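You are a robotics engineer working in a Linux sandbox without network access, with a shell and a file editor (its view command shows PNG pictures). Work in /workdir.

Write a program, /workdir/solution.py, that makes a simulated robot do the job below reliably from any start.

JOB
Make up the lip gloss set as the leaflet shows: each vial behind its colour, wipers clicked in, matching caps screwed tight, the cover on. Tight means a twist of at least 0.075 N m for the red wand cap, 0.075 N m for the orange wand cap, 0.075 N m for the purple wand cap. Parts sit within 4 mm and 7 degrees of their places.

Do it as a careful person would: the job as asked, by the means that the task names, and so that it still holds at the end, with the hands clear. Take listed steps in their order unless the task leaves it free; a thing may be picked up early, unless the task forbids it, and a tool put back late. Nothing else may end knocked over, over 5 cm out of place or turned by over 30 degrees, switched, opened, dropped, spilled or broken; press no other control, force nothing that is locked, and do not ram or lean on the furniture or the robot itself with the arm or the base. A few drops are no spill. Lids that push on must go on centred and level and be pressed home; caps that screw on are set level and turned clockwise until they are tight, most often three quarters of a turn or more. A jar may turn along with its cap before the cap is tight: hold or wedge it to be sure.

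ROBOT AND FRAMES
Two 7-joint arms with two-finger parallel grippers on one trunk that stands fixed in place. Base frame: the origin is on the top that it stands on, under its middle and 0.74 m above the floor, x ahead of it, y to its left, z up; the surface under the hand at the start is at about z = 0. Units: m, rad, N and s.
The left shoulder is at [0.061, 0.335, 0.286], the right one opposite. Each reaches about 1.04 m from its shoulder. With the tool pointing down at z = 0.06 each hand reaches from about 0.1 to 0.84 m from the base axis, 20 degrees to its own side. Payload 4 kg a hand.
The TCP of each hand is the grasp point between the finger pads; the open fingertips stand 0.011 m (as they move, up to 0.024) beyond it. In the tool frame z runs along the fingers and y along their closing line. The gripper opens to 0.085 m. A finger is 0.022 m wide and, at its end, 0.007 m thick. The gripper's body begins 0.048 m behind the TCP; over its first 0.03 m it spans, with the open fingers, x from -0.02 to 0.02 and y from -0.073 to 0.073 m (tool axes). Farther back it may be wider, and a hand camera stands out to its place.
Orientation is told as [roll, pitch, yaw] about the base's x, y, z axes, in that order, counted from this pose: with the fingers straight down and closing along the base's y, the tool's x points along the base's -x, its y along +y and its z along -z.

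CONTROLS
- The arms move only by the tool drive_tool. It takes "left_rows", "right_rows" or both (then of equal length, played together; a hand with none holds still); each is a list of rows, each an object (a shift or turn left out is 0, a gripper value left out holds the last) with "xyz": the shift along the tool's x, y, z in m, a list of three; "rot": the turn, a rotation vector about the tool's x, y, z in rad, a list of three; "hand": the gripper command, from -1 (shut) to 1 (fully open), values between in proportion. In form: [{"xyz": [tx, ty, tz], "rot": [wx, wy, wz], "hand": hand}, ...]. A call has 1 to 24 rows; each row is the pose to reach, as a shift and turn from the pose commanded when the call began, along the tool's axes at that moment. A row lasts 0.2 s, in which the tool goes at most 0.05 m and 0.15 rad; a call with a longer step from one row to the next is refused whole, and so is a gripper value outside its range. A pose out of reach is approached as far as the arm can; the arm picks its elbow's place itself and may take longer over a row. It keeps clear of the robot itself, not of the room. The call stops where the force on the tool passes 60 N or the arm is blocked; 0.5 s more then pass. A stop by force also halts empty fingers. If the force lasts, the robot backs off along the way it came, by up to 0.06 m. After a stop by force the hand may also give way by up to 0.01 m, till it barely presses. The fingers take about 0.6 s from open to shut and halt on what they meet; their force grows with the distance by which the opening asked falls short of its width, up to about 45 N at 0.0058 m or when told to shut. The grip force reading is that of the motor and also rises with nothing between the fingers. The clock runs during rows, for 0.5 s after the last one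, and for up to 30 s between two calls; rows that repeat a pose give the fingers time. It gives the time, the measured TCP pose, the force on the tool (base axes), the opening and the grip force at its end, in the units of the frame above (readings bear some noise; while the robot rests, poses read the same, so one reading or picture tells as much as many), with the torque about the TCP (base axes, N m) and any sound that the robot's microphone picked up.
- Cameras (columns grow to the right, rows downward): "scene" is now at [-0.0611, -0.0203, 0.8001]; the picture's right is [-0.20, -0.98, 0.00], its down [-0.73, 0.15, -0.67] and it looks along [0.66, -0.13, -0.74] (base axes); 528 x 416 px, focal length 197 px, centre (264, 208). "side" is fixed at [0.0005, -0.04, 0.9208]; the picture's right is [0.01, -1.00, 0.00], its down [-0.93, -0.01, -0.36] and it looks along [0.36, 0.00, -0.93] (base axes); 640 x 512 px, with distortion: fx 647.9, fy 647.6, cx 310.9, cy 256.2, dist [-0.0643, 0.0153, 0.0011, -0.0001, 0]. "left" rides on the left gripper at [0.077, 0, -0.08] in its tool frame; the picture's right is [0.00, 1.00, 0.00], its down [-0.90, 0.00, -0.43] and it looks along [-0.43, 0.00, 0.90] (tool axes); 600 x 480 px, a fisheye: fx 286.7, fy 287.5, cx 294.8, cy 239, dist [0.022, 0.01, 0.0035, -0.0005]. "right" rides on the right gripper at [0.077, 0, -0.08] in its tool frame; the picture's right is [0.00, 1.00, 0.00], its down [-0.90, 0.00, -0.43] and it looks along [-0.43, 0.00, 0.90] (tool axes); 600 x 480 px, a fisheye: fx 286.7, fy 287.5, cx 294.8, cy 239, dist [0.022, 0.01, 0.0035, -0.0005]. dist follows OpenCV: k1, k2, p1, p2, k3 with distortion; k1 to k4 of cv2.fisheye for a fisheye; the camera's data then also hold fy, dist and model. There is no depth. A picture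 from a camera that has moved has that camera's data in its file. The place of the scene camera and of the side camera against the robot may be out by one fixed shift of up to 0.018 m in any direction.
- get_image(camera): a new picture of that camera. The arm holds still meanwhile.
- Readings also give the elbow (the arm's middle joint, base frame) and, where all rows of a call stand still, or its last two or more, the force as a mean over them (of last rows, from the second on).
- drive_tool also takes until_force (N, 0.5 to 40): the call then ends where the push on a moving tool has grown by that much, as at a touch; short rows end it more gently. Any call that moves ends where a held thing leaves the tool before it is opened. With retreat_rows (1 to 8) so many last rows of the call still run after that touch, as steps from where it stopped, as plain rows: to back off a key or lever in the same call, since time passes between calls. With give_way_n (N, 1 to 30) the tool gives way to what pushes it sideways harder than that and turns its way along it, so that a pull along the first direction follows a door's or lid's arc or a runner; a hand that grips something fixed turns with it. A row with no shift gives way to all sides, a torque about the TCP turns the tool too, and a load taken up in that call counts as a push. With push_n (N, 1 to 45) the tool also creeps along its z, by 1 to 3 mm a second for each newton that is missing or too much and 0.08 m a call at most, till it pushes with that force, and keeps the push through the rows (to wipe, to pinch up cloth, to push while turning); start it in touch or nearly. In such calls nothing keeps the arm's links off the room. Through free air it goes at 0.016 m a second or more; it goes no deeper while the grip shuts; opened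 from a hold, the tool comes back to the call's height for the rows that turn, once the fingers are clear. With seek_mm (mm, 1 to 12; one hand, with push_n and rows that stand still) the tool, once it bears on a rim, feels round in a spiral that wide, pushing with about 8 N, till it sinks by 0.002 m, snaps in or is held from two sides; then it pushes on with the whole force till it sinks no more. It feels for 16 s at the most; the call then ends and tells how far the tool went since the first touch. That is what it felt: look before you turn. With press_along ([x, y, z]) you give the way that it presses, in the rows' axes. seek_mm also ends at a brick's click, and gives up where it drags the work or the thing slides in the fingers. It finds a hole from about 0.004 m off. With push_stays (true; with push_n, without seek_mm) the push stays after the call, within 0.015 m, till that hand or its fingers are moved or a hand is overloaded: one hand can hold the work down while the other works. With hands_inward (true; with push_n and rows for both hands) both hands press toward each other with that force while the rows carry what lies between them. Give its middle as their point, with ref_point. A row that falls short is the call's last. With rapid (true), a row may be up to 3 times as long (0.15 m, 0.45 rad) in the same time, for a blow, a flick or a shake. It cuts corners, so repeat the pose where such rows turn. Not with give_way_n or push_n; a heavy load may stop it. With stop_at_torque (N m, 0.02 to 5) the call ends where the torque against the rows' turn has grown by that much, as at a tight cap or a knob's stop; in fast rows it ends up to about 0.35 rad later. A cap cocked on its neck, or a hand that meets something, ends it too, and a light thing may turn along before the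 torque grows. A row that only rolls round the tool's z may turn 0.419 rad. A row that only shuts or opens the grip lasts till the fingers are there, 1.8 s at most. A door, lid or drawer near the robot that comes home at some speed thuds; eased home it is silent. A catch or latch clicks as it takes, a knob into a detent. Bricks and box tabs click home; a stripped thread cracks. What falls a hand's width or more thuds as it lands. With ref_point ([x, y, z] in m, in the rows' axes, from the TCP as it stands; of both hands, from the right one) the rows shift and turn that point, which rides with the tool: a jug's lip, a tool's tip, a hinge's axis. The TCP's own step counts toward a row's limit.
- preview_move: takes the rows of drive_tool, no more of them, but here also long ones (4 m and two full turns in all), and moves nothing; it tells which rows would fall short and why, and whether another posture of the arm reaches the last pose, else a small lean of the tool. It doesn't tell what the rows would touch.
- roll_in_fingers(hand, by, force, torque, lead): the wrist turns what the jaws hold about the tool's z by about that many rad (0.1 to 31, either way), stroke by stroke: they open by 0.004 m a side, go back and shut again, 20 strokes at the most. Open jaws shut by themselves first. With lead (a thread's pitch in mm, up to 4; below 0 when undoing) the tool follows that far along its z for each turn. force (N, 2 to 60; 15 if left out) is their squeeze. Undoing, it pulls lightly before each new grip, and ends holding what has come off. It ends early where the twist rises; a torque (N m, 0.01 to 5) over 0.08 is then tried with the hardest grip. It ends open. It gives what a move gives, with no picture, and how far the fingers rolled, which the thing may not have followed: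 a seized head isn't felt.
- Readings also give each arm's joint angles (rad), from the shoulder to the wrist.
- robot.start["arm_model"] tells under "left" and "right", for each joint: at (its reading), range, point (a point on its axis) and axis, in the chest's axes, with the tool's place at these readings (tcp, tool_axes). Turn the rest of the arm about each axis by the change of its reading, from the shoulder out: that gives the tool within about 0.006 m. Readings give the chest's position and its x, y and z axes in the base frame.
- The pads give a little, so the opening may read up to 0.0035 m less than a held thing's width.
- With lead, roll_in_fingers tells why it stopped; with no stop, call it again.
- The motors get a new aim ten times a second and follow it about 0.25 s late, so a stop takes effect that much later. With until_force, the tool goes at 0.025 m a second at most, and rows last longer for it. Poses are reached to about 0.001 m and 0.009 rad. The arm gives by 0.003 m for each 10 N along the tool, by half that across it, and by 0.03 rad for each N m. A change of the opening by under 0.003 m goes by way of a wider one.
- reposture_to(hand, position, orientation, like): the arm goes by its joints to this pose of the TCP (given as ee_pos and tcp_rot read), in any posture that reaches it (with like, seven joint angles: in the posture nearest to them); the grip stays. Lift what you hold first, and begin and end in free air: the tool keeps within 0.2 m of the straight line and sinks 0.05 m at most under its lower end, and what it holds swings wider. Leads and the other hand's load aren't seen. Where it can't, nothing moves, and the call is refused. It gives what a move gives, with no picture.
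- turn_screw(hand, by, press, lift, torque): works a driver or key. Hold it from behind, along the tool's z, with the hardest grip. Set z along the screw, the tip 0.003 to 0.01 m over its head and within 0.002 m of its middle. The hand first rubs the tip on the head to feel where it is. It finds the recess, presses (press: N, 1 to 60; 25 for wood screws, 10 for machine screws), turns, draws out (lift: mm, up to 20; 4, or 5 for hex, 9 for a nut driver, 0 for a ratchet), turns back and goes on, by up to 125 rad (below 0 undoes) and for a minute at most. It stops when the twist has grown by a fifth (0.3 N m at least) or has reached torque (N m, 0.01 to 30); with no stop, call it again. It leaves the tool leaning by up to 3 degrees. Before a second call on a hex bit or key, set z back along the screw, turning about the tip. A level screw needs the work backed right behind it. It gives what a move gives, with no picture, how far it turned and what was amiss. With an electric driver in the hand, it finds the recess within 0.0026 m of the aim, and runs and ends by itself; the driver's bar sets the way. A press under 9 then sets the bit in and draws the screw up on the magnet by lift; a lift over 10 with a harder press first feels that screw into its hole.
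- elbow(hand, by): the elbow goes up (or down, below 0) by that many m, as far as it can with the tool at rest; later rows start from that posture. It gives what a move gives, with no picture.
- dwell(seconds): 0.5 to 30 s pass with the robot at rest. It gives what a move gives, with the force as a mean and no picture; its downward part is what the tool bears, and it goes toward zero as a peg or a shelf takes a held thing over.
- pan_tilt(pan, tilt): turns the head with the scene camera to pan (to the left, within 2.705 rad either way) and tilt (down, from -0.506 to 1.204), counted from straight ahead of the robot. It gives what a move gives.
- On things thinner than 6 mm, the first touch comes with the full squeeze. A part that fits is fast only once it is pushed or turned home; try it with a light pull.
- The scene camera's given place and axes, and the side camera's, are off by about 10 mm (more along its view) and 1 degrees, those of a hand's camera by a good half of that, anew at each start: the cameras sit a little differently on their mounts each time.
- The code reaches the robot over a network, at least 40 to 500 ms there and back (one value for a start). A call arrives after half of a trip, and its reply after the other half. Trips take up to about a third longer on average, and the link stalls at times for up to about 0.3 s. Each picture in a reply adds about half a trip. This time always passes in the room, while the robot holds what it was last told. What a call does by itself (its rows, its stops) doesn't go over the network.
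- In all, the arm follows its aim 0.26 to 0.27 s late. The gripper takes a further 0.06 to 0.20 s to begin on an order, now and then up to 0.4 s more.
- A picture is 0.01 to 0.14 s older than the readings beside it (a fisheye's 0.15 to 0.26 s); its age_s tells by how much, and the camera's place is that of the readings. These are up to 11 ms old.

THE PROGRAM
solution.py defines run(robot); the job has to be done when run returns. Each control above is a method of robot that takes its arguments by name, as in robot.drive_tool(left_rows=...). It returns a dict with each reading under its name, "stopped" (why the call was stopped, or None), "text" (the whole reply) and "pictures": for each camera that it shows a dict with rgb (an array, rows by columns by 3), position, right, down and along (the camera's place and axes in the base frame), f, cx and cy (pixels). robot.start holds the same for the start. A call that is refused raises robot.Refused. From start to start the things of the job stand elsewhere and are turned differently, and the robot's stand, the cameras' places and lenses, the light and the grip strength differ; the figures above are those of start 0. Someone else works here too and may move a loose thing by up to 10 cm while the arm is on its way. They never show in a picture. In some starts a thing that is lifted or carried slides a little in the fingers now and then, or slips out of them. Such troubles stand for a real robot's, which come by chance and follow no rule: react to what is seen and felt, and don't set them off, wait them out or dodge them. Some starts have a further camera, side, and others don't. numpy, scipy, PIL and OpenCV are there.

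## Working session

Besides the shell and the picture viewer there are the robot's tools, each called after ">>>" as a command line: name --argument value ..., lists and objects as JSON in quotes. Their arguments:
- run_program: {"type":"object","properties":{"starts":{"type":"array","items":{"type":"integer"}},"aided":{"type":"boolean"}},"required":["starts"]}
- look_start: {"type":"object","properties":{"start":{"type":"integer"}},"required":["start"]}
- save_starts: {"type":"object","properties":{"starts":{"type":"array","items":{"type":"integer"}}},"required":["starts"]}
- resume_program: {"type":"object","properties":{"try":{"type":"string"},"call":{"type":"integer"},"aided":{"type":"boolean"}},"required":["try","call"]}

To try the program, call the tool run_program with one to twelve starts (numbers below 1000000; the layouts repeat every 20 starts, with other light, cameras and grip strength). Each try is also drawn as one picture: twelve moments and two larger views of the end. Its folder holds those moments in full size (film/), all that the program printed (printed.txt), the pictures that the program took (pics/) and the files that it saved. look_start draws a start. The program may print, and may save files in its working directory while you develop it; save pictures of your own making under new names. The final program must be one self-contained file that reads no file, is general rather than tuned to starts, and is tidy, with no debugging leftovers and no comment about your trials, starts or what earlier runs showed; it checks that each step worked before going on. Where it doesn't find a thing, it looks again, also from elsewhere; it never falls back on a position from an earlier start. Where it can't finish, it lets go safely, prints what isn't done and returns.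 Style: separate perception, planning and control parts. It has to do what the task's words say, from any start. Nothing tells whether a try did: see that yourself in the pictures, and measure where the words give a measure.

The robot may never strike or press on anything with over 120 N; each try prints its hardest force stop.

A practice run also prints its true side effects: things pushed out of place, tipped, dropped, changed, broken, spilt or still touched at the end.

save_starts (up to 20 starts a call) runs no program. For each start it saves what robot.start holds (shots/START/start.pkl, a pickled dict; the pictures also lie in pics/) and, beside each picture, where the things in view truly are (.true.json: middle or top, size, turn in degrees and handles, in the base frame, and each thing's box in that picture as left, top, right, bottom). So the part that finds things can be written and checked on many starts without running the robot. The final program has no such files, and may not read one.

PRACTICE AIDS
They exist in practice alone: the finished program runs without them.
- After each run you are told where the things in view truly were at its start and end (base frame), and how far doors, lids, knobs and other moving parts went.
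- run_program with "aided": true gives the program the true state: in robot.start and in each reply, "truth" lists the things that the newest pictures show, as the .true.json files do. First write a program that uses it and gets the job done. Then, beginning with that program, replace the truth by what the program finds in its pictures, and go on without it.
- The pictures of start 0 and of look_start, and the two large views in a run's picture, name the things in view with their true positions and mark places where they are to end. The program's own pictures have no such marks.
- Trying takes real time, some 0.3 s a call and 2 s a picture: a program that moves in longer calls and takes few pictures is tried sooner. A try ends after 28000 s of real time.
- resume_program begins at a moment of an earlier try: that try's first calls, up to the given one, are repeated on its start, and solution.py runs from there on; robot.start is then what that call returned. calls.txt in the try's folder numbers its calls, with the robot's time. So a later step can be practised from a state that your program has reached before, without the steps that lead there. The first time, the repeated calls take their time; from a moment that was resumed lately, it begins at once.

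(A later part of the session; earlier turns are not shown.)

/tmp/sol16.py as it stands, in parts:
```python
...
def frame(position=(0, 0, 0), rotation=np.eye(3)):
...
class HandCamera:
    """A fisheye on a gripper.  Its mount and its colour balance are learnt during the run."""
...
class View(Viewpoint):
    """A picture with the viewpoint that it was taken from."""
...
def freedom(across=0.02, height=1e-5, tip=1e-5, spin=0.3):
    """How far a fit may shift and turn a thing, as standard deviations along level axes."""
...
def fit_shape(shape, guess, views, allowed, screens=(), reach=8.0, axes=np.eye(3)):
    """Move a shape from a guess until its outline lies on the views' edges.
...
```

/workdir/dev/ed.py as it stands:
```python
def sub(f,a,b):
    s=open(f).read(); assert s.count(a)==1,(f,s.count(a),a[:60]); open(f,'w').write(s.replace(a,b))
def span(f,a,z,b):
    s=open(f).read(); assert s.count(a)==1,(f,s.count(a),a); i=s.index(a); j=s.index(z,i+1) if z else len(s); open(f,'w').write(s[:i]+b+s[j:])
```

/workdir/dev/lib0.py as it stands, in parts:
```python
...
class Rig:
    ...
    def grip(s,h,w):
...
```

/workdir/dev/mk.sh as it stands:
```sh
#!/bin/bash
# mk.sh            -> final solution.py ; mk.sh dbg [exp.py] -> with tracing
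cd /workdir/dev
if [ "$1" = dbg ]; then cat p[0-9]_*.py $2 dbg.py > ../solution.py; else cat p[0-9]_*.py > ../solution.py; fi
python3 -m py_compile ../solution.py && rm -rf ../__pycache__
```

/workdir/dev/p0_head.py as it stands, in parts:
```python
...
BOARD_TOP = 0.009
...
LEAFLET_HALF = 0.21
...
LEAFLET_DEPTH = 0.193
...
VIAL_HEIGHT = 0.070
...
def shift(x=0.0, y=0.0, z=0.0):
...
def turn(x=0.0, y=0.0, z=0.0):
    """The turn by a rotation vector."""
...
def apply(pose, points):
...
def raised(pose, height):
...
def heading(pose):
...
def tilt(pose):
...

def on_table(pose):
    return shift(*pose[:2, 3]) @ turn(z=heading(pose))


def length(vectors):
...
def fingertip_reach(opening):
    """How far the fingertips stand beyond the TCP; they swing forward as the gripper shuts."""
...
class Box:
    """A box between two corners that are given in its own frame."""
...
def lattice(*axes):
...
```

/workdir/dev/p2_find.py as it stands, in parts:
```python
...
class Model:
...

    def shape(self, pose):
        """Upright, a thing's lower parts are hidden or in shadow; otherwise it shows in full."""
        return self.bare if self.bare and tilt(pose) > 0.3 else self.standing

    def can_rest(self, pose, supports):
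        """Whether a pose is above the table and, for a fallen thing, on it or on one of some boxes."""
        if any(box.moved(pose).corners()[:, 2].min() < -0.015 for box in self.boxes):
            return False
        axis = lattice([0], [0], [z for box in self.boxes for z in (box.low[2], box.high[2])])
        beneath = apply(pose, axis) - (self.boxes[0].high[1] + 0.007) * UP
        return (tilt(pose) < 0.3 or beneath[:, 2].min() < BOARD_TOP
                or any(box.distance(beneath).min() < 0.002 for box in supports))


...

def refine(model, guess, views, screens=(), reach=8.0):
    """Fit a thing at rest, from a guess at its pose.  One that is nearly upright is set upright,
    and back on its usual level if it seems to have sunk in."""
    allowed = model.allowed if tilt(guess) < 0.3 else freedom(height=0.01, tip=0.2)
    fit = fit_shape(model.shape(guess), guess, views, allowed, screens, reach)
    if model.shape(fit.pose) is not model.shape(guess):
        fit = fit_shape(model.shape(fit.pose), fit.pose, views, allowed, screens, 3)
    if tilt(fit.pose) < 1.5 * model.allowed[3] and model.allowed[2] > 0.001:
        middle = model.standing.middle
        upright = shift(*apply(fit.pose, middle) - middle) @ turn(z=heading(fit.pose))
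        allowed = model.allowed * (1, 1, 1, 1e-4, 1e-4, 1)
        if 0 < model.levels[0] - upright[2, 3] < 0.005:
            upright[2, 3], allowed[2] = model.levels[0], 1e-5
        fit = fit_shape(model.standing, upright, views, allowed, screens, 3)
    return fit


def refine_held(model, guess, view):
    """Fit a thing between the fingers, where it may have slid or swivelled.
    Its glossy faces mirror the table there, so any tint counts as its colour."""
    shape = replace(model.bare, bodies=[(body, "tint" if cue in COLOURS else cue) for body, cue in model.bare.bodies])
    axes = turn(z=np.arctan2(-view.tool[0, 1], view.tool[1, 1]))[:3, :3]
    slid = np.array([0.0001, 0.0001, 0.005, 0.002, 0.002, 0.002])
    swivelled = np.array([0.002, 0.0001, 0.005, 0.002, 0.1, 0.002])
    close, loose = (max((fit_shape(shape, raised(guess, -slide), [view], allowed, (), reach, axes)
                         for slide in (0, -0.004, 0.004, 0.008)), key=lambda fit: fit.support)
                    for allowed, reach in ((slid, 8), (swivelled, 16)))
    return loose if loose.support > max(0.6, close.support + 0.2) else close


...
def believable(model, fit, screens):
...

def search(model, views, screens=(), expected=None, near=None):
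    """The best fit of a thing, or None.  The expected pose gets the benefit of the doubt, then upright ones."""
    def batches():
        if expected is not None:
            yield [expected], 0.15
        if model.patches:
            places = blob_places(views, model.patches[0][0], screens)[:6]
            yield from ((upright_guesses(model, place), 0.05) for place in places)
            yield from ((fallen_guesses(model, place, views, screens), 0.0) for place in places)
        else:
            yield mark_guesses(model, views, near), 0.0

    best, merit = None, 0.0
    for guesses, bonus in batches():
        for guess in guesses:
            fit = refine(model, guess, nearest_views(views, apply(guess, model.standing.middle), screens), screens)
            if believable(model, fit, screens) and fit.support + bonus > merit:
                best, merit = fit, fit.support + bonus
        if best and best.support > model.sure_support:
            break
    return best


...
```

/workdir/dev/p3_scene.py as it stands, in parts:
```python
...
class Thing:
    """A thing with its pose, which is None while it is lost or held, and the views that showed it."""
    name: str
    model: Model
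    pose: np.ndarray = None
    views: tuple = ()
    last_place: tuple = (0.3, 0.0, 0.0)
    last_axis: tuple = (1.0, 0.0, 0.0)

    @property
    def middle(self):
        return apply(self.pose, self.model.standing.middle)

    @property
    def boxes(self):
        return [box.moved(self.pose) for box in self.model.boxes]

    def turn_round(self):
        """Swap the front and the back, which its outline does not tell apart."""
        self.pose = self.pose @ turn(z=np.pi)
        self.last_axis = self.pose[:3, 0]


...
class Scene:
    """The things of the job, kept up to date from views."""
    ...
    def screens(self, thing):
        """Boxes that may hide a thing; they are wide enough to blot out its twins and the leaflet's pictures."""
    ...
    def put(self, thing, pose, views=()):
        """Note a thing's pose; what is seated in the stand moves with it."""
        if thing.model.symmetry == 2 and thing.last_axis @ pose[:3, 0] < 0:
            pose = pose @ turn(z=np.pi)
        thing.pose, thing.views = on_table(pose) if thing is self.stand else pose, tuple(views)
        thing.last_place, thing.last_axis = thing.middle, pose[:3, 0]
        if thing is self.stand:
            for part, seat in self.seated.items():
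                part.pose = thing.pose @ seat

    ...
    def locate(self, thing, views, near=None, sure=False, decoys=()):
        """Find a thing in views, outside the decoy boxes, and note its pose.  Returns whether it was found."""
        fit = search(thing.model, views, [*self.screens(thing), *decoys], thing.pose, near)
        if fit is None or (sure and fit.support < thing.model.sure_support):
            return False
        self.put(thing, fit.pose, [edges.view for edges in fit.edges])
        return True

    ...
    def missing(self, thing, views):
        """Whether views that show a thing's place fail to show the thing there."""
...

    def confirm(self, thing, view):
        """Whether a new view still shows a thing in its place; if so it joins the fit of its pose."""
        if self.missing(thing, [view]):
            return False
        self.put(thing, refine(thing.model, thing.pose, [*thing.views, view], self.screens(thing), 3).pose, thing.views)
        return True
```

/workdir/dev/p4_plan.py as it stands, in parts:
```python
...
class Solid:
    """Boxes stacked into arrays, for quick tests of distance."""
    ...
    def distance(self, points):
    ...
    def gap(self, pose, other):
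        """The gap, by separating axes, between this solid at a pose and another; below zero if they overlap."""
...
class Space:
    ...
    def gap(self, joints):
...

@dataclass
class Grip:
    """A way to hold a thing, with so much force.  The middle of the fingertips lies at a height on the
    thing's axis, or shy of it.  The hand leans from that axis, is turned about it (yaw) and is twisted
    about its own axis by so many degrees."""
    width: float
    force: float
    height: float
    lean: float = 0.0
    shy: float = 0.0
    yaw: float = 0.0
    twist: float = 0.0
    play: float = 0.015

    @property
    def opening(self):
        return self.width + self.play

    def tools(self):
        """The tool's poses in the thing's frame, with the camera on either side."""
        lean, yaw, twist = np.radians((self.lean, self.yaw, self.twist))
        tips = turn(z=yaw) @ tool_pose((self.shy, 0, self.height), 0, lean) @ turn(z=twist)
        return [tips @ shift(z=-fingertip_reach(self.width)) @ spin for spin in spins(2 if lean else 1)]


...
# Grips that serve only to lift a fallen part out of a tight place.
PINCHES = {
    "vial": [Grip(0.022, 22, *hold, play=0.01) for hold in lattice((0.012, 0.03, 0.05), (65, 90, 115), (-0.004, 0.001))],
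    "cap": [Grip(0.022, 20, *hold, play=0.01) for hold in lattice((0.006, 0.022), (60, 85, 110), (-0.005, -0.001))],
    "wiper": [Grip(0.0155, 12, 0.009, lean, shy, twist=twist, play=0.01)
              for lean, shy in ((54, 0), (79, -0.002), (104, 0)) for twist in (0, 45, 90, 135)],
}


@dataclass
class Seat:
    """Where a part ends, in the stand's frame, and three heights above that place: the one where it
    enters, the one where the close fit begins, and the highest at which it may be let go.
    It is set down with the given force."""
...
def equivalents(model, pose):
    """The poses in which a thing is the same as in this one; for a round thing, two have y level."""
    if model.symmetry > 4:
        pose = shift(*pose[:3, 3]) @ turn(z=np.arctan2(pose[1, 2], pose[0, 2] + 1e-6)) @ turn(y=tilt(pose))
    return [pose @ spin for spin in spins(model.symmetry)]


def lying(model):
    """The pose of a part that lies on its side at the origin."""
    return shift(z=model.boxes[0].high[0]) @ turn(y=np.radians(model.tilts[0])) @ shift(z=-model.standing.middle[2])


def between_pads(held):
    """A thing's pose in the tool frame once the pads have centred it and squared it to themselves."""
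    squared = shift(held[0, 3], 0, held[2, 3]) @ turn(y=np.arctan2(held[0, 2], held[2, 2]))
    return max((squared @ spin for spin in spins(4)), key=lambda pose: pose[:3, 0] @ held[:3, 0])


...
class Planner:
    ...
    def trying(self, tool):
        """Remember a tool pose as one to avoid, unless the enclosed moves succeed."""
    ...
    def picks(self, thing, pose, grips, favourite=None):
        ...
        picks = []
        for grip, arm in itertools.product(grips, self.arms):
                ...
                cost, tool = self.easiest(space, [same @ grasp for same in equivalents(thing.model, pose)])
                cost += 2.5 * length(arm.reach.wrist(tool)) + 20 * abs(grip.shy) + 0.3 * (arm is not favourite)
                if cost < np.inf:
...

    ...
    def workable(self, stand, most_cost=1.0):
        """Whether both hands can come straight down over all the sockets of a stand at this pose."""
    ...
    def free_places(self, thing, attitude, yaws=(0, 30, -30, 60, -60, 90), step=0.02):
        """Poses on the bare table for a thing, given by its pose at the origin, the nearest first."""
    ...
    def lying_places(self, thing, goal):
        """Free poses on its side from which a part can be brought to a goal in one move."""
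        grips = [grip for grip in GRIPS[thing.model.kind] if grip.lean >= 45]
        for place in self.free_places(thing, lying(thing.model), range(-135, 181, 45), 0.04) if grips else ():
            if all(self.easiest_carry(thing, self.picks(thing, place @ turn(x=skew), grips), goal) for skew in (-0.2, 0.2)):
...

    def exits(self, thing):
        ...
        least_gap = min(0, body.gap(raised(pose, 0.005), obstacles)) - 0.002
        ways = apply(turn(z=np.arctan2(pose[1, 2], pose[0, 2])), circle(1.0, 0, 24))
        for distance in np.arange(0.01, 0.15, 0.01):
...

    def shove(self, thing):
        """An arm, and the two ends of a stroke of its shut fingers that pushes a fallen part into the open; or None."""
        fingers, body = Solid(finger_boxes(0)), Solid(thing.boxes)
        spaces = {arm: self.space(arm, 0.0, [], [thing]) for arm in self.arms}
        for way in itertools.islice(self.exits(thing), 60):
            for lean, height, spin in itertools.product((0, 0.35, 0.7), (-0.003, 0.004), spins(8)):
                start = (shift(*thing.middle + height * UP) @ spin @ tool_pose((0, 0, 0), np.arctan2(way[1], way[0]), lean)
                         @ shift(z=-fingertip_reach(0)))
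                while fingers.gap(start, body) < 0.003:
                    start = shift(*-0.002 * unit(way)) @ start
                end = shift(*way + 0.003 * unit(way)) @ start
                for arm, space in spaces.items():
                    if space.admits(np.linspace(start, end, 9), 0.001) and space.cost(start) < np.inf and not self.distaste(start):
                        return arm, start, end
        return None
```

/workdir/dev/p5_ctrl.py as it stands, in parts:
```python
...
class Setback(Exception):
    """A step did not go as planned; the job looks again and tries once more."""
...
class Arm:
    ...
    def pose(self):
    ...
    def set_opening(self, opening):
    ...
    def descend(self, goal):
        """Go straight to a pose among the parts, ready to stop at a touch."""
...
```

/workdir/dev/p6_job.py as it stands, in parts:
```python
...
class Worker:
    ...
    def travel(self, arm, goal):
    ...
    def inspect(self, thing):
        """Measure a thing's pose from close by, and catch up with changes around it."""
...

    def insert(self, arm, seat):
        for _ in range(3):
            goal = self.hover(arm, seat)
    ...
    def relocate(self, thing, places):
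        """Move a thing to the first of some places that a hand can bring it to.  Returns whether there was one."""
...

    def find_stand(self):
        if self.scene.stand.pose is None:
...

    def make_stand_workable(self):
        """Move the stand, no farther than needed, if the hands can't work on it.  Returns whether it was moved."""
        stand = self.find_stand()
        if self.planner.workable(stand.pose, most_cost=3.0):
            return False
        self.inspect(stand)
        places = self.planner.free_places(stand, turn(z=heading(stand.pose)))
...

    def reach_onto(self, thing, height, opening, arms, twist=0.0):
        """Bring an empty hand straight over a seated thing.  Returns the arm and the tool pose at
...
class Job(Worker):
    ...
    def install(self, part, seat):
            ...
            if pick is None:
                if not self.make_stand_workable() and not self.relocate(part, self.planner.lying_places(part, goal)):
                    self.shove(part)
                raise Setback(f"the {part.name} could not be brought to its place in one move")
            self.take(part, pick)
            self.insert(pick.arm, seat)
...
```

View /workdir/view/a.png

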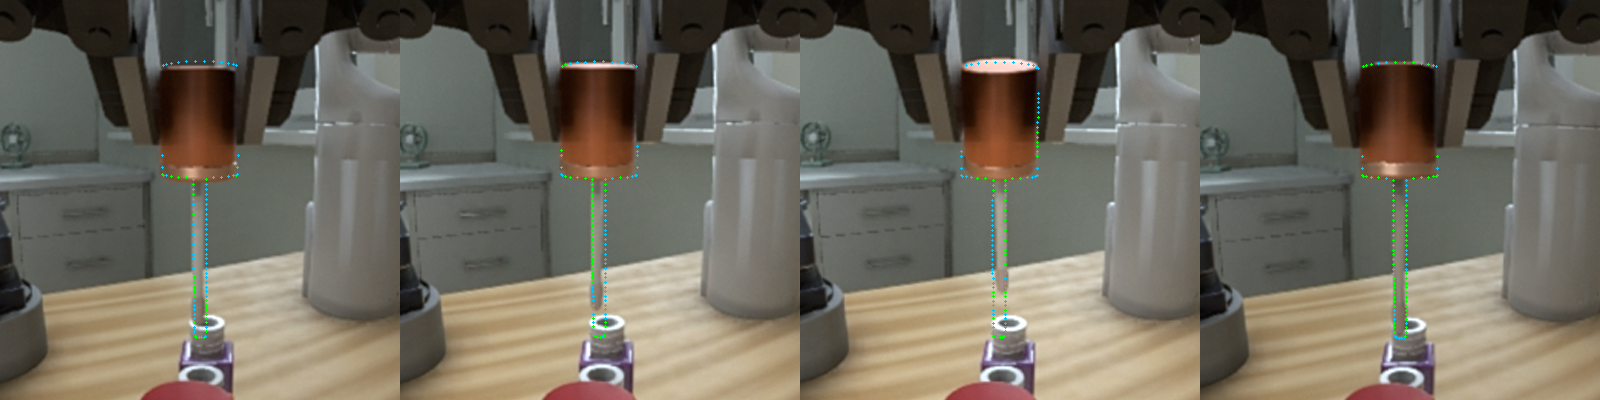

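```bash
cd /workdir/dev; mkdir -p bak17; cp p[0-9]_*.py bak17/; cat > e1.py <<'E'
from ed import *
# --- perception
sub('p2_find.py','''    def shape(self, pose):
''','''    @property
    def lying(self):
        """Its pose when it lies on its side with its middle over the origin."""
        return (shift(z=self.boxes[0].high[0]) @ turn(y=np.radians(self.tilts[0]))
                @ shift(z=-self.standing.middle[2]))

    def shape(self, pose):
''')
span('p2_find.py','def refine(model','def refine_held','''def refine(model, guess, views, screens=(), reach=8.0):
    """Fit a thing at rest, from a guess at its pose.  One that is nearly upright is set upright, and back on
    its usual level if it seems to have sunk in.  One that nearly lies is laid flat if the views allow it."""
    allowed = model.allowed if tilt(guess) < 0.3 else freedom(height=0.01, tip=0.2)
    fit = fit_shape(model.shape(guess), guess, views, allowed, screens, reach)
    if model.shape(fit.pose) is not model.shape(guess):
        fit = fit_shape(model.shape(fit.pose), fit.pose, views, allowed, screens, 3)
    middle = apply(fit.pose, model.standing.middle)
    if tilt(fit.pose) < 1.5 * model.allowed[3] and model.allowed[2] > 0.001:
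        upright = shift(*middle - model.standing.middle) @ turn(z=heading(fit.pose))
        allowed = model.allowed * (1, 1, 1, 1e-4, 1e-4, 1)
        if 0 < model.levels[0] - upright[2, 3] < 0.005:
            upright[2, 3], allowed[2] = model.levels[0], 1e-5
        return fit_shape(model.standing, upright, views, allowed, screens, 3)
    if model.tilts and abs(tilt(fit.pose) - tilt(model.lying)) < 0.35:
        lying = shift(*middle[:2]) @ turn(z=fall_line(fit.pose)) @ model.lying
        flat = max((fit_shape(model.bare, raised(lying, level), views, freedom(), screens, 5)
                    for level in (0, BOARD_TOP)), key=lambda fit: fit.support)
        if flat.support > max(fit.support - 0.1, model.least_support):
            return flat
    return fit


''')
sub('p2_find.py','''    close, loose = (max((fit_shape(shape, raised(guess, -slide), [view], allowed, (), reach, axes)
                         for slide in (0, -0.004, 0.004, 0.008)), key=lambda fit: fit.support)
''','''    close, loose = (max((fit_shape(shape, raised(guess, -slide), [view], allowed, (), reach, axes)
                         for slide in (0, -0.004, 0.004, 0.008)),
                        key=lambda fit: fit.support - 0.5 * abs(fit.pose[2, 3] - guess[2, 3]) / model.boxes[0].high[2])
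''')
sub('p2_find.py','''def search(model, views, screens=(), expected=None, near=None):
    """The best fit of a thing, or None.  The expected pose gets the benefit of the doubt, then upright ones."""
''','''def search(model, views, screens, barred, expected=None, near=None):
    """The best fit of a thing outside the barred boxes, or None.
    The expected pose gets the benefit of the doubt, then upright ones."""
''')
sub('p2_find.py','''            if believable(model, fit, screens) and fit.support + bonus > merit:
''','''            free = all(box.distance(apply(fit.pose, model.standing.middle)) > 0 for box in barred)
            if free and believable(model, fit, screens) and fit.support + bonus > merit:
''')
sub('p0_head.py','''def on_table(pose):''','''def fall_line(pose):
    """The heading toward which a tilted pose leans."""
    return np.arctan2(pose[1, 2], pose[0, 2] + 1e-6)


def on_table(pose):''')
sub('p3_scene.py','''        fit = search(thing.model, views, [*self.screens(thing), *decoys], thing.pose, near)
''','''        footprint = Box(self.leaflet.pose, (0.012, -LEAFLET_HALF, -1), (LEAFLET_DEPTH, LEAFLET_HALF, 1))
        fit = search(thing.model, views, [*self.screens(thing), *decoys], [footprint, *decoys], thing.pose, near)
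''')
sub('p3_scene.py','''    last_axis: tuple = (1.0, 0.0, 0.0)
''','''    last_axis: tuple = (1.0, 0.0, 0.0)
    doubted_at: np.ndarray = None
''')
span('p3_scene.py','    def confirm(self',None,'''    def confirm(self, thing, view):
        """Whether a new view still shows a thing in its place; if so it joins the fit of its pose.
        A doubt is not raised twice in a row where a closer look has found the thing unmoved."""
        cleared = thing.doubted_at is not None and length(thing.middle - thing.doubted_at) < 0.003
        thing.doubted_at = None
        if not self.missing(thing, [view]):
            fit = refine(thing.model, thing.pose, [*thing.views, view], self.screens(thing), 3)
            self.put(thing, fit.pose, thing.views)
        elif not cleared:
            thing.doubted_at = thing.middle
        return thing.doubted_at is None


''')
# --- planning
span('p4_plan.py','def lying(model):','def between_pads','')
sub('p4_plan.py','lying(thing.model), range','thing.model.lying, range')
sub('p4_plan.py','turn(z=np.arctan2(pose[1, 2], pose[0, 2] + 1e-6))','turn(z=fall_line(pose))')
sub('p4_plan.py','turn(z=np.arctan2(pose[1, 2], pose[0, 2]))','turn(z=fall_line(pose))')
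sub('p4_plan.py','''    about its own axis by so many degrees."""''','''    about its own axis by so many degrees; it may also be set aside, across the width of its fingers."""''')
sub('p4_plan.py','''    play: float = 0.015
''','''    aside: float = 0.0
    play: float = 0.015
''')
sub('p4_plan.py','''return [tips @ shift(z=-fingertip_reach(self.width)) @ spin''','''return [tips @ shift(self.aside, 0, -fingertip_reach(self.width)) @ spin''')
span('p4_plan.py','PINCHES = {','@dataclass\nclass Seat','''PINCHES = {
    "vial": [Grip(0.022, 22, *hold, play=0.01) for hold in lattice((0.012, 0.03, 0.05), (65, 90, 115), (-0.004, 0.001))]
    + [Grip(VIAL_HEIGHT, 22, VIAL_HEIGHT / 2, 90, -0.004, twist=90, aside=aside, play=0.013)
       for aside in (-0.005, 0, 0.005)],
    "cap": [Grip(0.022, 20, *hold, play=0.01) for hold in lattice((0.006, 0.022), (60, 85, 110), (-0.005, -0.001))],
    "wiper": [Grip(0.0155, 12, 0.009, lean, shy, twist=twist, aside=aside, play=0.01)
              for lean, shy in ((54, 0), (79, -0.002), (104, 0))
              for twist, aside in lattice((0, 45, 90, 135), (-0.006, 0, 0.006))],
}


''')
sub('p4_plan.py','20 * abs(grip.shy) + 0.3','20 * np.hypot(grip.shy, grip.aside) + 0.3')
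# --- job
sub('p6_job.py','''    def insert(self, arm, seat):
        for _ in range(3):''','''    def insert(self, arm, seat):
        for _ in range(2):''')
span('p6_job.py','    def shove(self, thing):','    def find_stand','''    def shove(self, thing):
        """Push a fallen part into the open.  Returns whether there was a way to do so."""
        plan = self.planner.shove(thing) if tilt(thing.pose) > 0.3 else None
        if plan:
            arm, start, end = plan
            self.travel(arm, start)
            with self.planner.trying(start):
                arm.set_opening(0.0)
                arm.descend(start)
                arm.descend(end)
            self.scene.put(thing, shift(*end[:3, 3] - start[:3, 3]) @ thing.pose)
        return plan is not None

    def rearrange(self, thing):
        """Move the stand or the cover to the nearest free place that suits it.  Returns whether there was one."""
        self.inspect(thing)
        places = self.planner.free_places(thing, turn(z=heading(thing.pose)))
        moved = self.relocate(thing, filter(self.planner.workable, places) if thing is self.scene.stand else places)
        if moved:
            self.inspect(thing)
        return moved

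    def make_room(self, part):
        """Move the cover or the stand away from a part that it crowds.  Returns whether one was moved."""
        crowding = [thing for thing in (self.scene.cover, self.scene.stand)
                    if thing is not part and thing.pose is not None
                    and Solid(thing.model.boxes).gap(thing.pose, Solid(part.boxes)) < 0.02]
        return any(map(self.rearrange, crowding))

''')
span('p6_job.py','    def make_stand_workable','    def reach_onto','''    def make_stand_workable(self):
        """Move the stand if the hands can't work on it.  Returns whether it was moved."""
        stand = self.find_stand()
        return not self.planner.workable(stand.pose, most_cost=3.0) and self.rearrange(stand)

''')
sub('p6_job.py','''                if not self.make_stand_workable() and not self.relocate(part, self.planner.lying_places(part, goal)):
                    self.shove(part)
                raise Setback(f"the {part.name} could not be brought to its place in one move")
''','''                if (self.make_stand_workable() or self.relocate(part, self.planner.lying_places(part, goal))
                        or self.shove(part) or self.make_room(part)):
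                    raise Setback(f"the {part.name} could not be brought to its place in one move")
                raise Setback(f"no hand can take hold of the {part.name}")
''')
E
python3 e1.py; cat t16.py; export OMP_NUM_THREADS=1; python3 t11.py '01[67]' | tr '|' '\n' | grep -vE '\[ ?-?[01]\.[0-9 ]* +-?[01]\.[0-9 ]* +-?[01]\.[0-9 ]*\]'
```

```text
# Monte Carlo: can a fallen part be planned back?
from t8 import *
def scatter(J,th,rng):
    sc=J.scene; a=th.middle.copy(); th.pose=None
    while True:
        p=a+(sc.stand.middle-a)*rng.random()+rng.normal(0,.05,3)
        tl={'vial':90,'wiper':79,'cap':80 if rng.random()<.5 else 90}[th.model.kind]
        r=th.model.boxes[0].high[0]; mid=np.array(th.model.standing.middle)
        for lvl in (0,BOARD_TOP):
            P=shift(*p[:2],lvl+r*(1 if tl!=80 else 1.2))@turn(z=rng.random()*6.28)@turn(y=np.radians(tl))@shift(*-mid)
            obs=Solid([b for t in sc.known() for b in t.boxes]+room_boxes(sc.leaflet.pose))
            if Solid(th.model.boxes).gap(raised(P,.004),obs)>0: sc.put(th,P); return
if __name__=='__main__':
  tot={}
  for s in map(int,sys.argv[1:]):
    rng=np.random.default_rng(s); rob,J=setup(s); P=J.planner; sc=J.scene; out=[]; t0=time.time()
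    for kind,f in (('vials',vial_seat),('wipers',wiper_seat),('caps',cap_seat)):
        for n in range(4):
            sc.seated.clear(); fill(J,s)
            if not P.workable(sc.stand.pose,3.): sc.stand.pose=next(filter(P.workable,P.free_places(sc.stand,turn(z=heading(sc.stand.pose)))))
            for k2,f2 in (('vials',vial_seat),('wipers',wiper_seat)):
                if k2==kind: break
                for c,x in zip(COLOURS,SOCKETS): t=getattr(sc,k2)[c]; t.pose=sc.stand.pose@f2(x).pose; sc.seat(t)
            th=getattr(sc,kind)[COLOURS[n%3]]; seat=f(SOCKETS[n%3])
            if th.pose is None: continue
            scatter(J,th,rng); goal=raised(sc.stand.pose@seat.pose,seat.rest)
            pk=P.pick(th,goal,J.active); r='D'
            if not pk:
                r='R' if P.staging(th,P.lying_places(th,goal),J.active) else 'S' if P.shove(th) else 'X'
                if r=='X': out.append('%d/%d'%(len(P.picks(th,th.pose,GRIPS[th.model.kind]+PINCHES[th.model.kind])),len(list(itertools.islice(P.lying_places(th,goal),12))))+'%s%s'%(kind[:2],np.int32(np.r_[th.middle*1e3,np.degrees(np.arctan2(th.pose[1,2],th.pose[0,2]))])))
            tot[kind+r]=tot.get(kind+r,0)+1
    print(s,*out,'%.0fs'%(time.time()-t0),flush=True)
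  print(sorted(tot.items()))
 31:ovi 0.53 [ 0.1 -0.3 -3.3] t0/0 
 52:pvi 0.83 [ 0.3  2.6 -1.7] t1/0 
 62:wwi 0.75 [-1.1 -2.3 -1.9] t1/14 
 65:wwi 0.72 [-2.6 -0.9 -7.4] t0/11 
 68:wwi 0.72 [-3.4 -1.1 -6.6] t0/11 
 123:oca 0.68 [ 3.6 -2.3 -1. ] t0/4 
 124:oca 0.69 [ 6.5 -4.2 -1.8] t0/11 
 125:oca 0.62 [10.  -6.5 -1.7] t0/19 
 42:ovi 0.53 [ 1.   0.2 -3.4] t0/2 
```

```bash
cd /workdir/dev; cat > t18.py <<'E'
# replay close fits of fallen things: t18.py run
from dv import *
import re
OFF={'vial':(0,0,.035),'cap':(0,0,-.0097),'wiper':(0,0,.0075),'cover':(0,0,.049),'stand':(0,0,.015)}
def mkviews(L,idx):
    out=[]
    for k in idx:
        p=L[k]; c=HandCamera.__new__(HandCamera); c.size=(480,600); c.__dict__.update(p['cam'])
        v=View(c,cv2.imdecode(p['png'],-1),p['tool'],p['opening']); v.load=[Box(*b) for b in p['load']]; v.info=p; out.append(v)
    return out
def mkscene(p):
    sc=Scene(); allt=[sc.leaflet,sc.stand,*sc.parts,sc.vial_board,sc.wand_board]; sc.leaflet.pose=None
    for n,P in p['scene']:
        t=next(t for t in allt if t.name==n and t.pose is None); t.pose=P
    return sc
if __name__=='__main__':
  for d in sorted(glob.glob('/workdir/runs/%s_start*/'%sys.argv[1])):
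    L=pickle.load(open(d+'log.pkl','rb')); seen=set()
    for line in open(d+'trace.txt'):
        m=re.match(r'  LOC (.*?) \[([\d, ]+)\] True sup (\S+) \S+ \[(.*?)\] \[(.*?)\] ERR (\[.*?\]) yaw \S+ tilt (\d+)',line)
        if not m or int(m[7])<30: continue
        idx=eval(m[2]+','); P=frame(np.array(m[4].split(),float)/1e3,Rotation.from_euler('xyz',np.array(m[5].split(),float),degrees=True).as_matrix())
        key=(m[1],*np.round(P[:2,3]*50))
        if len(idx)!=3 or key in seen: continue
        seen.add(key); V=mkviews(L,idx); sc=mkscene(L[idx[-1]])
        c=[t for t in sc.parts if t.name==m[1] and t.pose is not None]
        if not c: continue
        th=min(c,key=lambda t:length(t.pose[:3,3]-P[:3,3]))
        if length(th.pose[:3,3]-P[:3,3])>.03: continue
        ok=sc.locate(th,V); ce=apply(th.pose,OFF[th.model.kind])
        t=min([t for t in L[idx[-1]]['truth'] if th.model.kind in t['name'] and 'board' not in t['name']],key=lambda t:length(ce-t['centre']))
        print(d[-8:],m[1],idx[0],'old',m[6],'%.0f'%np.degrees(tilt(P)),'new',ok,np.round((ce-t['centre'])*1e3,1),'%.0f'%np.degrees(tilt(th.pose)),'true',t['tilt'],t['foot_top_z'])
E
OMP_NUM_THREADS=1 python3 t18.py 017; nproc
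```

```text
start10/ purple vial 47 old [0.2 0.2 0.8] 90 new True [0.2 0.2 0.8] 90 true 90 [0.0, 0.022]
_start5/ wiper 62 old [0.7 0.6 4.5] 79 new True [0.1 0.4 0.3] 79 true 79 [-0.005, 0.016]
_start6/ red cap 84 old [-0.3 -0.1  0.1] 90 new True [-0.4 -0.1 -0.1] 90 true 90 [0.004, 0.036]
_start8/ wiper 50 old [0.  0.1 0.6] 77 new True [0.  0.1 0.3] 79 true 79 [-0.005, 0.016]
_start8/ wiper 54 old [-0.   0.2  2.3] 73 new True [-0.   0.2  2.3] 73 true 79 [-0.005, 0.016]
_start8/ wiper 58 old [0.1 0.1 1.6] 73 new True [0.1 0.1 1.6] 73 true 79 [-0.005, 0.016]
_start8/ orange cap 119 old [0.2 0.  0.7] 90 new True [ 0.2 -0.1 -0.1] 90 true 90 [-0.004, 0.026]
_start8/ purple cap 141 old [ 0.3 -0.1  0.7] 90 new True [ 0.2 -0.2 -0.1] 90 true 90 [-0.004, 0.026]
_start8/ purple cap 145 old [0.  0.2 0.7] 90 new True [ 0.2  0.3 -0.1] 90 true 90 [-0.004, 0.026]
_start9/ orange vial 38 old [-0.8 -0.3  1.1] 92 new True [-0.8 -0.3  1.1] 92 true 90 [0.0, 0.022]
2
```

```bash
cd /workdir/dev; cat > e2.py <<'E'
from ed import *
span('p2_find.py','def refine(model','def refine_held',open('bak17/p2_find.py').read().split('def refine(model')[1].split('def refine_held')[0].join(['def refine(model','']))
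sub('p2_find.py','''    @property
    def lying(self):''','''    @property
    def axis(self):
        """The ends of its pieces along its axis."""
        return lattice([0], [0], [z for box in self.boxes for z in (box.low[2], box.high[2])])

    @property
    def lying(self):''')
sub('p2_find.py','''        axis = lattice([0], [0], [z for box in self.boxes for z in (box.low[2], box.high[2])])
        beneath = apply(pose, axis) -''','''        beneath = apply(pose, self.axis) -''')
sub('p2_find.py','''    def can_rest(self''','''    def settled(self, pose):
        """The pose, laid flat on the table or a board if it is nearly so.  Shadow makes a lying thing look higher."""
        for level in (0, BOARD_TOP) if self.tilts and tilt(pose) > 1 else ():
            flat = shift(*apply(pose, self.standing.middle)[:2], level) @ turn(z=fall_line(pose)) @ self.lying
            above = apply(pose, self.axis)[:, 2] - apply(flat, self.axis)[:, 2]
            if -0.002 < above.min() and above.max() < 0.0055:
                return flat
        return pose

    def can_rest(self''')
sub('p3_scene.py','''        thing.pose, thing.views = on_table(pose) if thing is self.stand else pose, tuple(views)
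        thing.last_place, thing.last_axis = thing.middle, pose[:3, 0]
''','''        thing.pose = on_table(pose) if thing is self.stand else thing.model.settled(pose)
        thing.views, thing.last_place, thing.last_axis = tuple(views), thing.middle, pose[:3, 0]
''')
E
python3 e2.py; OMP_NUM_THREADS=1 python3 t18.py 017 | cut -c1-130; export OMP_NUM_THREADS=1; (python3 t16.py 0 1 5 6 7 > o1.txt &  python3 t16.py 8 9 10 12 13; wait; cat o1.txt); ./mk.sh dbg
```

```text
start10/ purple vial 47 old [0.2 0.2 0.8] 90 new True [ 0.2  0.2 -0.1] 90 true 90 [0.0, 0.022]
_start5/ wiper 62 old [0.7 0.6 4.5] 79 new True [0.7 0.6 0.3] 79 true 79 [-0.005, 0.016]
_start6/ red cap 84 old [-0.3 -0.1  0.1] 90 new True [-0.3 -0.1 -0.1] 90 true 90 [0.004, 0.036]
_start8/ wiper 50 old [0.  0.1 0.6] 77 new True [0.  0.1 0.3] 79 true 79 [-0.005, 0.016]
_start8/ wiper 54 old [-0.   0.2  2.3] 73 new True [-0.1  0.2  0.3] 79 true 79 [-0.005, 0.016]
_start8/ wiper 58 old [0.1 0.1 1.6] 73 new True [-0.   0.1  0.3] 79 true 79 [-0.005, 0.016]
_start8/ orange cap 119 old [0.2 0.  0.7] 90 new True [ 0.2  0.  -0.1] 90 true 90 [-0.004, 0.026]
_start8/ purple cap 141 old [ 0.3 -0.1  0.7] 90 new True [ 0.3 -0.1 -0.1] 90 true 90 [-0.004, 0.026]
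_start8/ purple cap 145 old [0.  0.2 0.7] 90 new True [ 0.   0.2 -0.1] 90 true 90 [-0.004, 0.026]
_start9/ orange vial 38 old [-0.8 -0.3  1.1] 92 new True [-0.8 -0.3 -0.1] 90 true 90 [0.0, 0.022]
8 8s
9 8s
10 14s
12 13s
13 6s
[('capsD', 7), ('capsR', 10), ('capsS', 3), ('vialsD', 4), ('vialsR', 16), ('wipersD', 9), ('wipersR', 11)]
0 8s
1 0/12vi[383 322  19 -90] 0/12ca[310 -74  19  88] 35s
5 10s
6 9s
7 0/12wi[300 344  16  86] 24s
[('capsD', 4), ('capsR', 11), ('capsS', 4), ('capsX', 1), ('vialsD', 8), ('vialsR', 10), ('vialsS', 1), ('vialsX', 1), ('wipersD', 10), ('wipersR', 9), ('wipersX', 1)]
```

```bash
cd /workdir/dev; ./mk.sh dbg; grep -c "def settled" ../solution.py; grep -c "_DROP" ../solution.py; wc -l ../solution.py; ls ../runs | tail -3; du -sh ../runs
```

```text
1
0
2222 ../solution.py
017_start7
017_start8
017_start9
2.1G	../runs
```

>>> run_program --starts '[20,21,28,31,35,36]'

```text
start 20: the program ran to its end; ended at 1300 s after 516 calls; force stops 0; side effects: none; picture: runs/018_start20/film.png
truly, at the start (base frame, m): gloss stand middle [0.431, 0.026, 0.015], turned 143.0 degrees; red gloss vial middle [0.429, 0.255, 0.044], turned -86.0 degrees; orange gloss vial middle [0.433, 0.2, 0.044], turned -86.0 degrees; purple gloss vial middle [0.425, 0.31, 0.044], turned -86.0 degrees; clear cover middle [0.409, -0.249, 0.058], turned -116.0 degrees; white wiper middle [0.344, 0.305, 0.017], turned 153.0 degrees; red wand cap middle [0.3, -0.257, 0.055], turned -116.0 degrees; white wiper middle [0.348, 0.245, 0.017], turned -131.0 degrees; orange wand cap middle [0.338, -0.135, 0.054], turned -26.0 degrees; white wiper middle [0.356, 0.206, 0.017], turned -143.0 degrees; purple wand cap middle [0.324, -0.207, 0.055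], turned -116.0 degrees; wand board middle [0.364, -0.227, 0.032], turned -116.0 degrees; gloss set leaflet middle [0.618, 0.02, 0.133], turned -90.0 degrees; vial board middle [0.394, 0.252, 0.009], turned -86.0 degrees
truly, at the end (base frame, m): gloss stand middle [0.434, 0.031, 0.015], turned 127.0 degrees; red gloss vial middle [0.46, -0.003, 0.048], turned -53.0 degrees; orange gloss vial middle [0.434, 0.031, 0.048], turned -144.0 degrees; purple gloss vial middle [0.409, 0.064, 0.048], turned -145.0 degrees; clear cover middle [0.434, 0.031, 0.061], turned -52.0 degrees; white wiper middle [0.409, 0.064, 0.078], turned 110.0 degrees; red wand cap middle [0.46, -0.003, 0.063], turned 168.0 degrees; white wiper middle [0.434, 0.031, 0.078], turned -148.0 degrees; orange wand cap middle [0.434, 0.031, 0.063], turned -102.0 degrees; white wiper middle [0.46, -0.003, 0.078], turned -125.0 degrees; purple wand cap middle [0.409, 0.064, 0.063], turned -30.0 degrees; vial board middle [0.394, 0.252, 0.009], turned -86.0 degrees; wand board middle [0.364, -0.227, 0.032], turned -116.0 degrees
Trying again: the wiper is no longer where it was
Trying again: the red cap is not screwed down tight
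The set is made up.

start 21: the program ran to its end; ended at 1050 s after 414 calls; force stops 0; side effects: none; picture: runs/018_start21/film.png
truly, at the start (base frame, m): gloss stand middle [0.34, 0.09, 0.015], turned 168.0 degrees; red gloss vial middle [0.349, 0.367, 0.044], turned -101.0 degrees; orange gloss vial middle [0.356, 0.318, 0.044], turned -74.0 degrees; purple gloss vial middle [0.36, 0.421, 0.044], turned -101.0 degrees; clear cover middle [0.363, -0.109, 0.058], turned -86.0 degrees; white wiper middle [0.288, 0.435, 0.017], turned -101.0 degrees; red wand cap middle [0.272, -0.171, 0.055], turned -86.0 degrees; white wiper middle [0.293, 0.39, 0.017], turned 151.0 degrees; orange wand cap middle [0.264, -0.061, 0.055], turned -86.0 degrees; white wiper middle [0.265, 0.337, 0.017], turned -111.0 degrees; purple wand cap middle [0.268, -0.116, 0.055], turned -86.0 degrees; gloss set leaflet middle [0.539, 0.09, 0.133], turned -90.0 degrees; wand board middle [0.313, -0.113, 0.032], turned -86.0 degrees; vial board middle [0.315, 0.373, 0.009], turned -101.0 degrees
truly, at the end (base frame, m): gloss stand middle [0.341, 0.091, 0.015], turned 165.0 degrees; red gloss vial middle [0.382, 0.08, 0.048], turned 73.0 degrees; orange gloss vial middle [0.341, 0.091, 0.048], turned -107.0 degrees; purple gloss vial middle [0.3, 0.102, 0.048], turned -107.0 degrees; clear cover middle [0.341, 0.091, 0.061], turned 165.0 degrees; white wiper middle [0.341, 0.091, 0.078], turned -164.0 degrees; red wand cap middle [0.382, 0.08, 0.063], turned -117.0 degrees; white wiper middle [0.3, 0.102, 0.078], turned 84.0 degrees; orange wand cap middle [0.341, 0.091, 0.063], turned -148.0 degrees; white wiper middle [0.382, 0.08, 0.078], turned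 -147.0 degrees; purple wand cap middle [0.3, 0.102, 0.063], turned -148.0 degrees; vial board middle [0.315, 0.373, 0.009], turned -101.0 degrees; wand board middle [0.313, -0.113, 0.032], turned -86.0 degrees; gloss set leaflet middle [0.539, 0.09, 0.133], turned -90.0 degrees
The set is made up.

start 28: the program ran to its end; ended at 1133 s after 455 calls; force stops 0; side effects: none; picture: runs/018_start28/film.png
truly, at the start (base frame, m): gloss stand middle [0.216, 0.068, 0.015], turned 147.0 degrees; red gloss vial middle [0.323, 0.265, 0.044], turned -86.0 degrees; orange gloss vial middle [0.327, 0.21, 0.044], turned -86.0 degrees; purple gloss vial middle [0.319, 0.32, 0.044], turned -86.0 degrees; clear cover middle [0.352, -0.199, 0.058], turned 93.0 degrees; white wiper middle [0.262, 0.319, 0.017], turned 42.0 degrees; red wand cap middle [0.269, -0.303, 0.055], turned -72.0 degrees; white wiper middle [0.25, 0.26, 0.017], turned -86.0 degrees; orange wand cap middle [0.235, -0.198, 0.055], turned -72.0 degrees; white wiper middle [0.254, 0.224, 0.017], turned -72.0 degrees; purple wand cap middle [0.252, -0.251, 0.055], turned -72.0 degrees; gloss set leaflet middle [0.56, -0.01, 0.133], turned -90.0 degrees; wand board middle [0.295, -0.237, 0.032], turned -72.0 degrees; vial board middle [0.288, 0.263, 0.009], turned -86.0 degrees
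truly, at the end (base frame, m): gloss stand middle [0.217, 0.068, 0.015], turned 145.0 degrees; red gloss vial middle [0.251, 0.044, 0.048], turned -36.0 degrees; orange gloss vial middle [0.216, 0.068, 0.048], turned -127.0 degrees; purple gloss vial middle [0.182, 0.092, 0.048], turned -127.0 degrees; clear cover middle [0.217, 0.068, 0.061], turned 145.0 degrees; white wiper middle [0.182, 0.092, 0.078], turned -27.0 degrees; red wand cap middle [0.251, 0.044, 0.063], turned 45.0 degrees; white wiper middle [0.216, 0.068, 0.078], turned -126.0 degrees; orange wand cap middle [0.216, 0.068, 0.063], turned -134.0 degrees; white wiper middle [0.251, 0.044, 0.078], turned -105.0 degrees; purple wand cap middle [0.182, 0.092, 0.063], turned -134.0 degrees; vial board middle [0.288, 0.263, 0.009], turned -86.0 degrees; wand board middle [0.295, -0.237, 0.032], turned -72.0 degrees
Trying again: the wiper is no longer where it was
The set is made up.

start 31: the program ran to its end; ended at 1517 s after 556 calls; force stops 0; side effects: none; picture: runs/018_start31/film.png
truly, at the start (base frame, m): gloss stand middle [0.306, 0.02, 0.015], turned 134.0 degrees; red gloss vial middle [0.338, 0.277, 0.044], turned -118.0 degrees; orange gloss vial middle [0.325, 0.238, 0.044], turned -104.0 degrees; purple gloss vial middle [0.351, 0.345, 0.044], turned -104.0 degrees; clear cover middle [0.328, -0.212, 0.058], turned -84.0 degrees; white wiper middle [0.28, 0.362, 0.017], turned -104.0 degrees; red wand cap middle [0.24, -0.277, 0.055], turned -84.0 degrees; white wiper middle [0.267, 0.309, 0.017], turned -104.0 degrees; orange wand cap middle [0.228, -0.167, 0.055], turned -84.0 degrees; white wiper middle [0.254, 0.255, 0.017], turned -104.0 degrees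; purple wand cap middle [0.234, -0.222, 0.055], turned -84.0 degrees; gloss set leaflet middle [0.545, 0.093, 0.133], turned -88.0 degrees; wand board middle [0.279, -0.217, 0.032], turned -84.0 degrees; vial board middle [0.304, 0.3, 0.009], turned -104.0 degrees
truly, at the end (base frame, m): gloss stand middle [0.304, 0.019, 0.015], turned 131.0 degrees; red gloss vial middle [0.332, -0.013, 0.048], turned 130.0 degrees; orange gloss vial middle [0.305, 0.019, 0.048], turned -139.0 degrees; purple gloss vial middle [0.277, 0.051, 0.048], turned -141.0 degrees; clear cover middle [0.305, 0.018, 0.061], turned -49.0 degrees; white wiper middle [0.277, 0.051, 0.078], turned 177.0 degrees; red wand cap middle [0.332, -0.013, 0.063], turned 5.0 degrees; white wiper middle [0.305, 0.019, 0.078], turned -132.0 degrees; orange wand cap middle [0.305, 0.019, 0.063], turned 4.0 degrees; white wiper middle [0.332, -0.013, 0.078], turned -72.0 degrees; purple wand cap middle [0.277, 0.051, 0.063], turned 4.0 degrees; vial board middle [0.304, 0.3, 0.009], turned -104.0 degrees; wand board middle [0.279, -0.217, 0.032], turned -84.0 degrees; gloss set leaflet middle [0.545, 0.093, 0.133], turned -88.0 degrees
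Trying again: the cover does not go in
Trying again: the cover does not go in
Trying again: the cover does not go in
The set is made up.

start 35: the program ran to its end; ended at 1175 s after 427 calls; force stops 0; side effects: none; picture: runs/018_start35/film.png
truly, at the start (base frame, m): gloss stand middle [0.298, 0.039, 0.015], turned -29.0 degrees; red gloss vial middle [0.345, 0.293, 0.044], turned -93.0 degrees; orange gloss vial middle [0.341, 0.238, 0.044], turned -93.0 degrees; purple gloss vial middle [0.328, 0.343, 0.044], turned -15.0 degrees; clear cover middle [0.37, -0.255, 0.058], turned -104.0 degrees; white wiper middle [0.275, 0.352, 0.017], turned -93.0 degrees; red wand cap middle [0.265, -0.286, 0.055], turned -104.0 degrees; white wiper middle [0.272, 0.297, 0.017], turned -93.0 degrees; orange wand cap middle [0.291, -0.179, 0.055], turned -104.0 degrees; white wiper middle [0.283, 0.238, 0.017], turned 161.0 degrees; purple wand cap middle [0.278, -0.232, 0.055], turned -104.0 degrees; gloss set leaflet middle [0.549, 0.044, 0.133], turned -91.0 degrees; wand board middle [0.322, -0.243, 0.032], turned -104.0 degrees; vial board middle [0.31, 0.295, 0.009], turned -93.0 degrees
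truly, at the end (base frame, m): gloss stand middle [0.298, 0.04, 0.015], turned -30.0 degrees; red gloss vial middle [0.262, 0.061, 0.048], turned -30.0 degrees; orange gloss vial middle [0.298, 0.04, 0.048], turned -122.0 degrees; purple gloss vial middle [0.334, 0.019, 0.048], turned -32.0 degrees; clear cover middle [0.297, 0.04, 0.061], turned 150.0 degrees; white wiper middle [0.334, 0.019, 0.078], turned -157.0 degrees; red wand cap middle [0.262, 0.061, 0.063], turned -105.0 degrees; white wiper middle [0.298, 0.04, 0.078], turned -127.0 degrees; orange wand cap middle [0.298, 0.04, 0.063], turned -138.0 degrees; white wiper middle [0.262, 0.061, 0.078], turned 166.0 degrees; purple wand cap middle [0.334, 0.019, 0.063], turned -137.0 degrees; vial board middle [0.31, 0.295, 0.009], turned -93.0 degrees; wand board middle [0.322, -0.243, 0.032], turned -104.0 degrees; gloss set leaflet middle [0.549, 0.044, 0.133], turned -91.0 degrees
The set is made up.

start 36: the program ran to its end; ended at 1092 s after 429 calls; force stops 0; side effects: none; picture: runs/018_start36/film.png
truly, at the start (base frame, m): gloss stand middle [0.278, 0.03, 0.015], turned 1.0 degrees; red gloss vial middle [0.33, 0.315, 0.044], turned 57.0 degrees; orange gloss vial middle [0.308, 0.246, 0.044], turned -92.0 degrees; purple gloss vial middle [0.329, 0.37, 0.044], turned 97.0 degrees; clear cover middle [0.295, -0.176, 0.058], turned -58.0 degrees; white wiper middle [0.238, 0.358, 0.017], turned -92.0 degrees; red wand cap middle [0.243, -0.273, 0.055], turned -58.0 degrees; white wiper middle [0.237, 0.303, 0.017], turned -92.0 degrees; orange wand cap middle [0.186, -0.18, 0.055], turned -58.0 degrees; white wiper middle [0.235, 0.248, 0.017], turned -92.0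 degrees; purple wand cap middle [0.215, -0.226, 0.055], turned -58.0 degrees; gloss set leaflet middle [0.502, 0.094, 0.133], turned -88.0 degrees; vial board middle [0.275, 0.302, 0.009], turned -92.0 degrees; wand board middle [0.253, -0.203, 0.032], turned -58.0 degrees
truly, at the end (base frame, m): gloss stand middle [0.278, 0.029, 0.015], turned 1.0 degrees; red gloss vial middle [0.236, 0.029, 0.048], turned -90.0 degrees; orange gloss vial middle [0.278, 0.029, 0.048], turned -90.0 degrees; purple gloss vial middle [0.32, 0.03, 0.048], turned 89.0 degrees; clear cover middle [0.278, 0.029, 0.061], turned -180.0 degrees; white wiper middle [0.32, 0.03, 0.078], turned -124.0 degrees; red wand cap middle [0.236, 0.029, 0.063], turned -30.0 degrees; white wiper middle [0.278, 0.029, 0.078], turned -94.0 degrees; orange wand cap middle [0.278, 0.029, 0.063], turned -116.0 degrees; white wiper middle [0.236, 0.029, 0.078], turned -68.0 degrees; purple wand cap middle [0.32, 0.03, 0.063], turned -90.0 degrees; vial board middle [0.275, 0.302, 0.009], turned -92.0 degrees; wand board middle [0.253, -0.203, 0.032], turned -58.0 degrees; gloss set leaflet middle [0.502, 0.094, 0.133], turned -88.0 degrees
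The set is made up.
```

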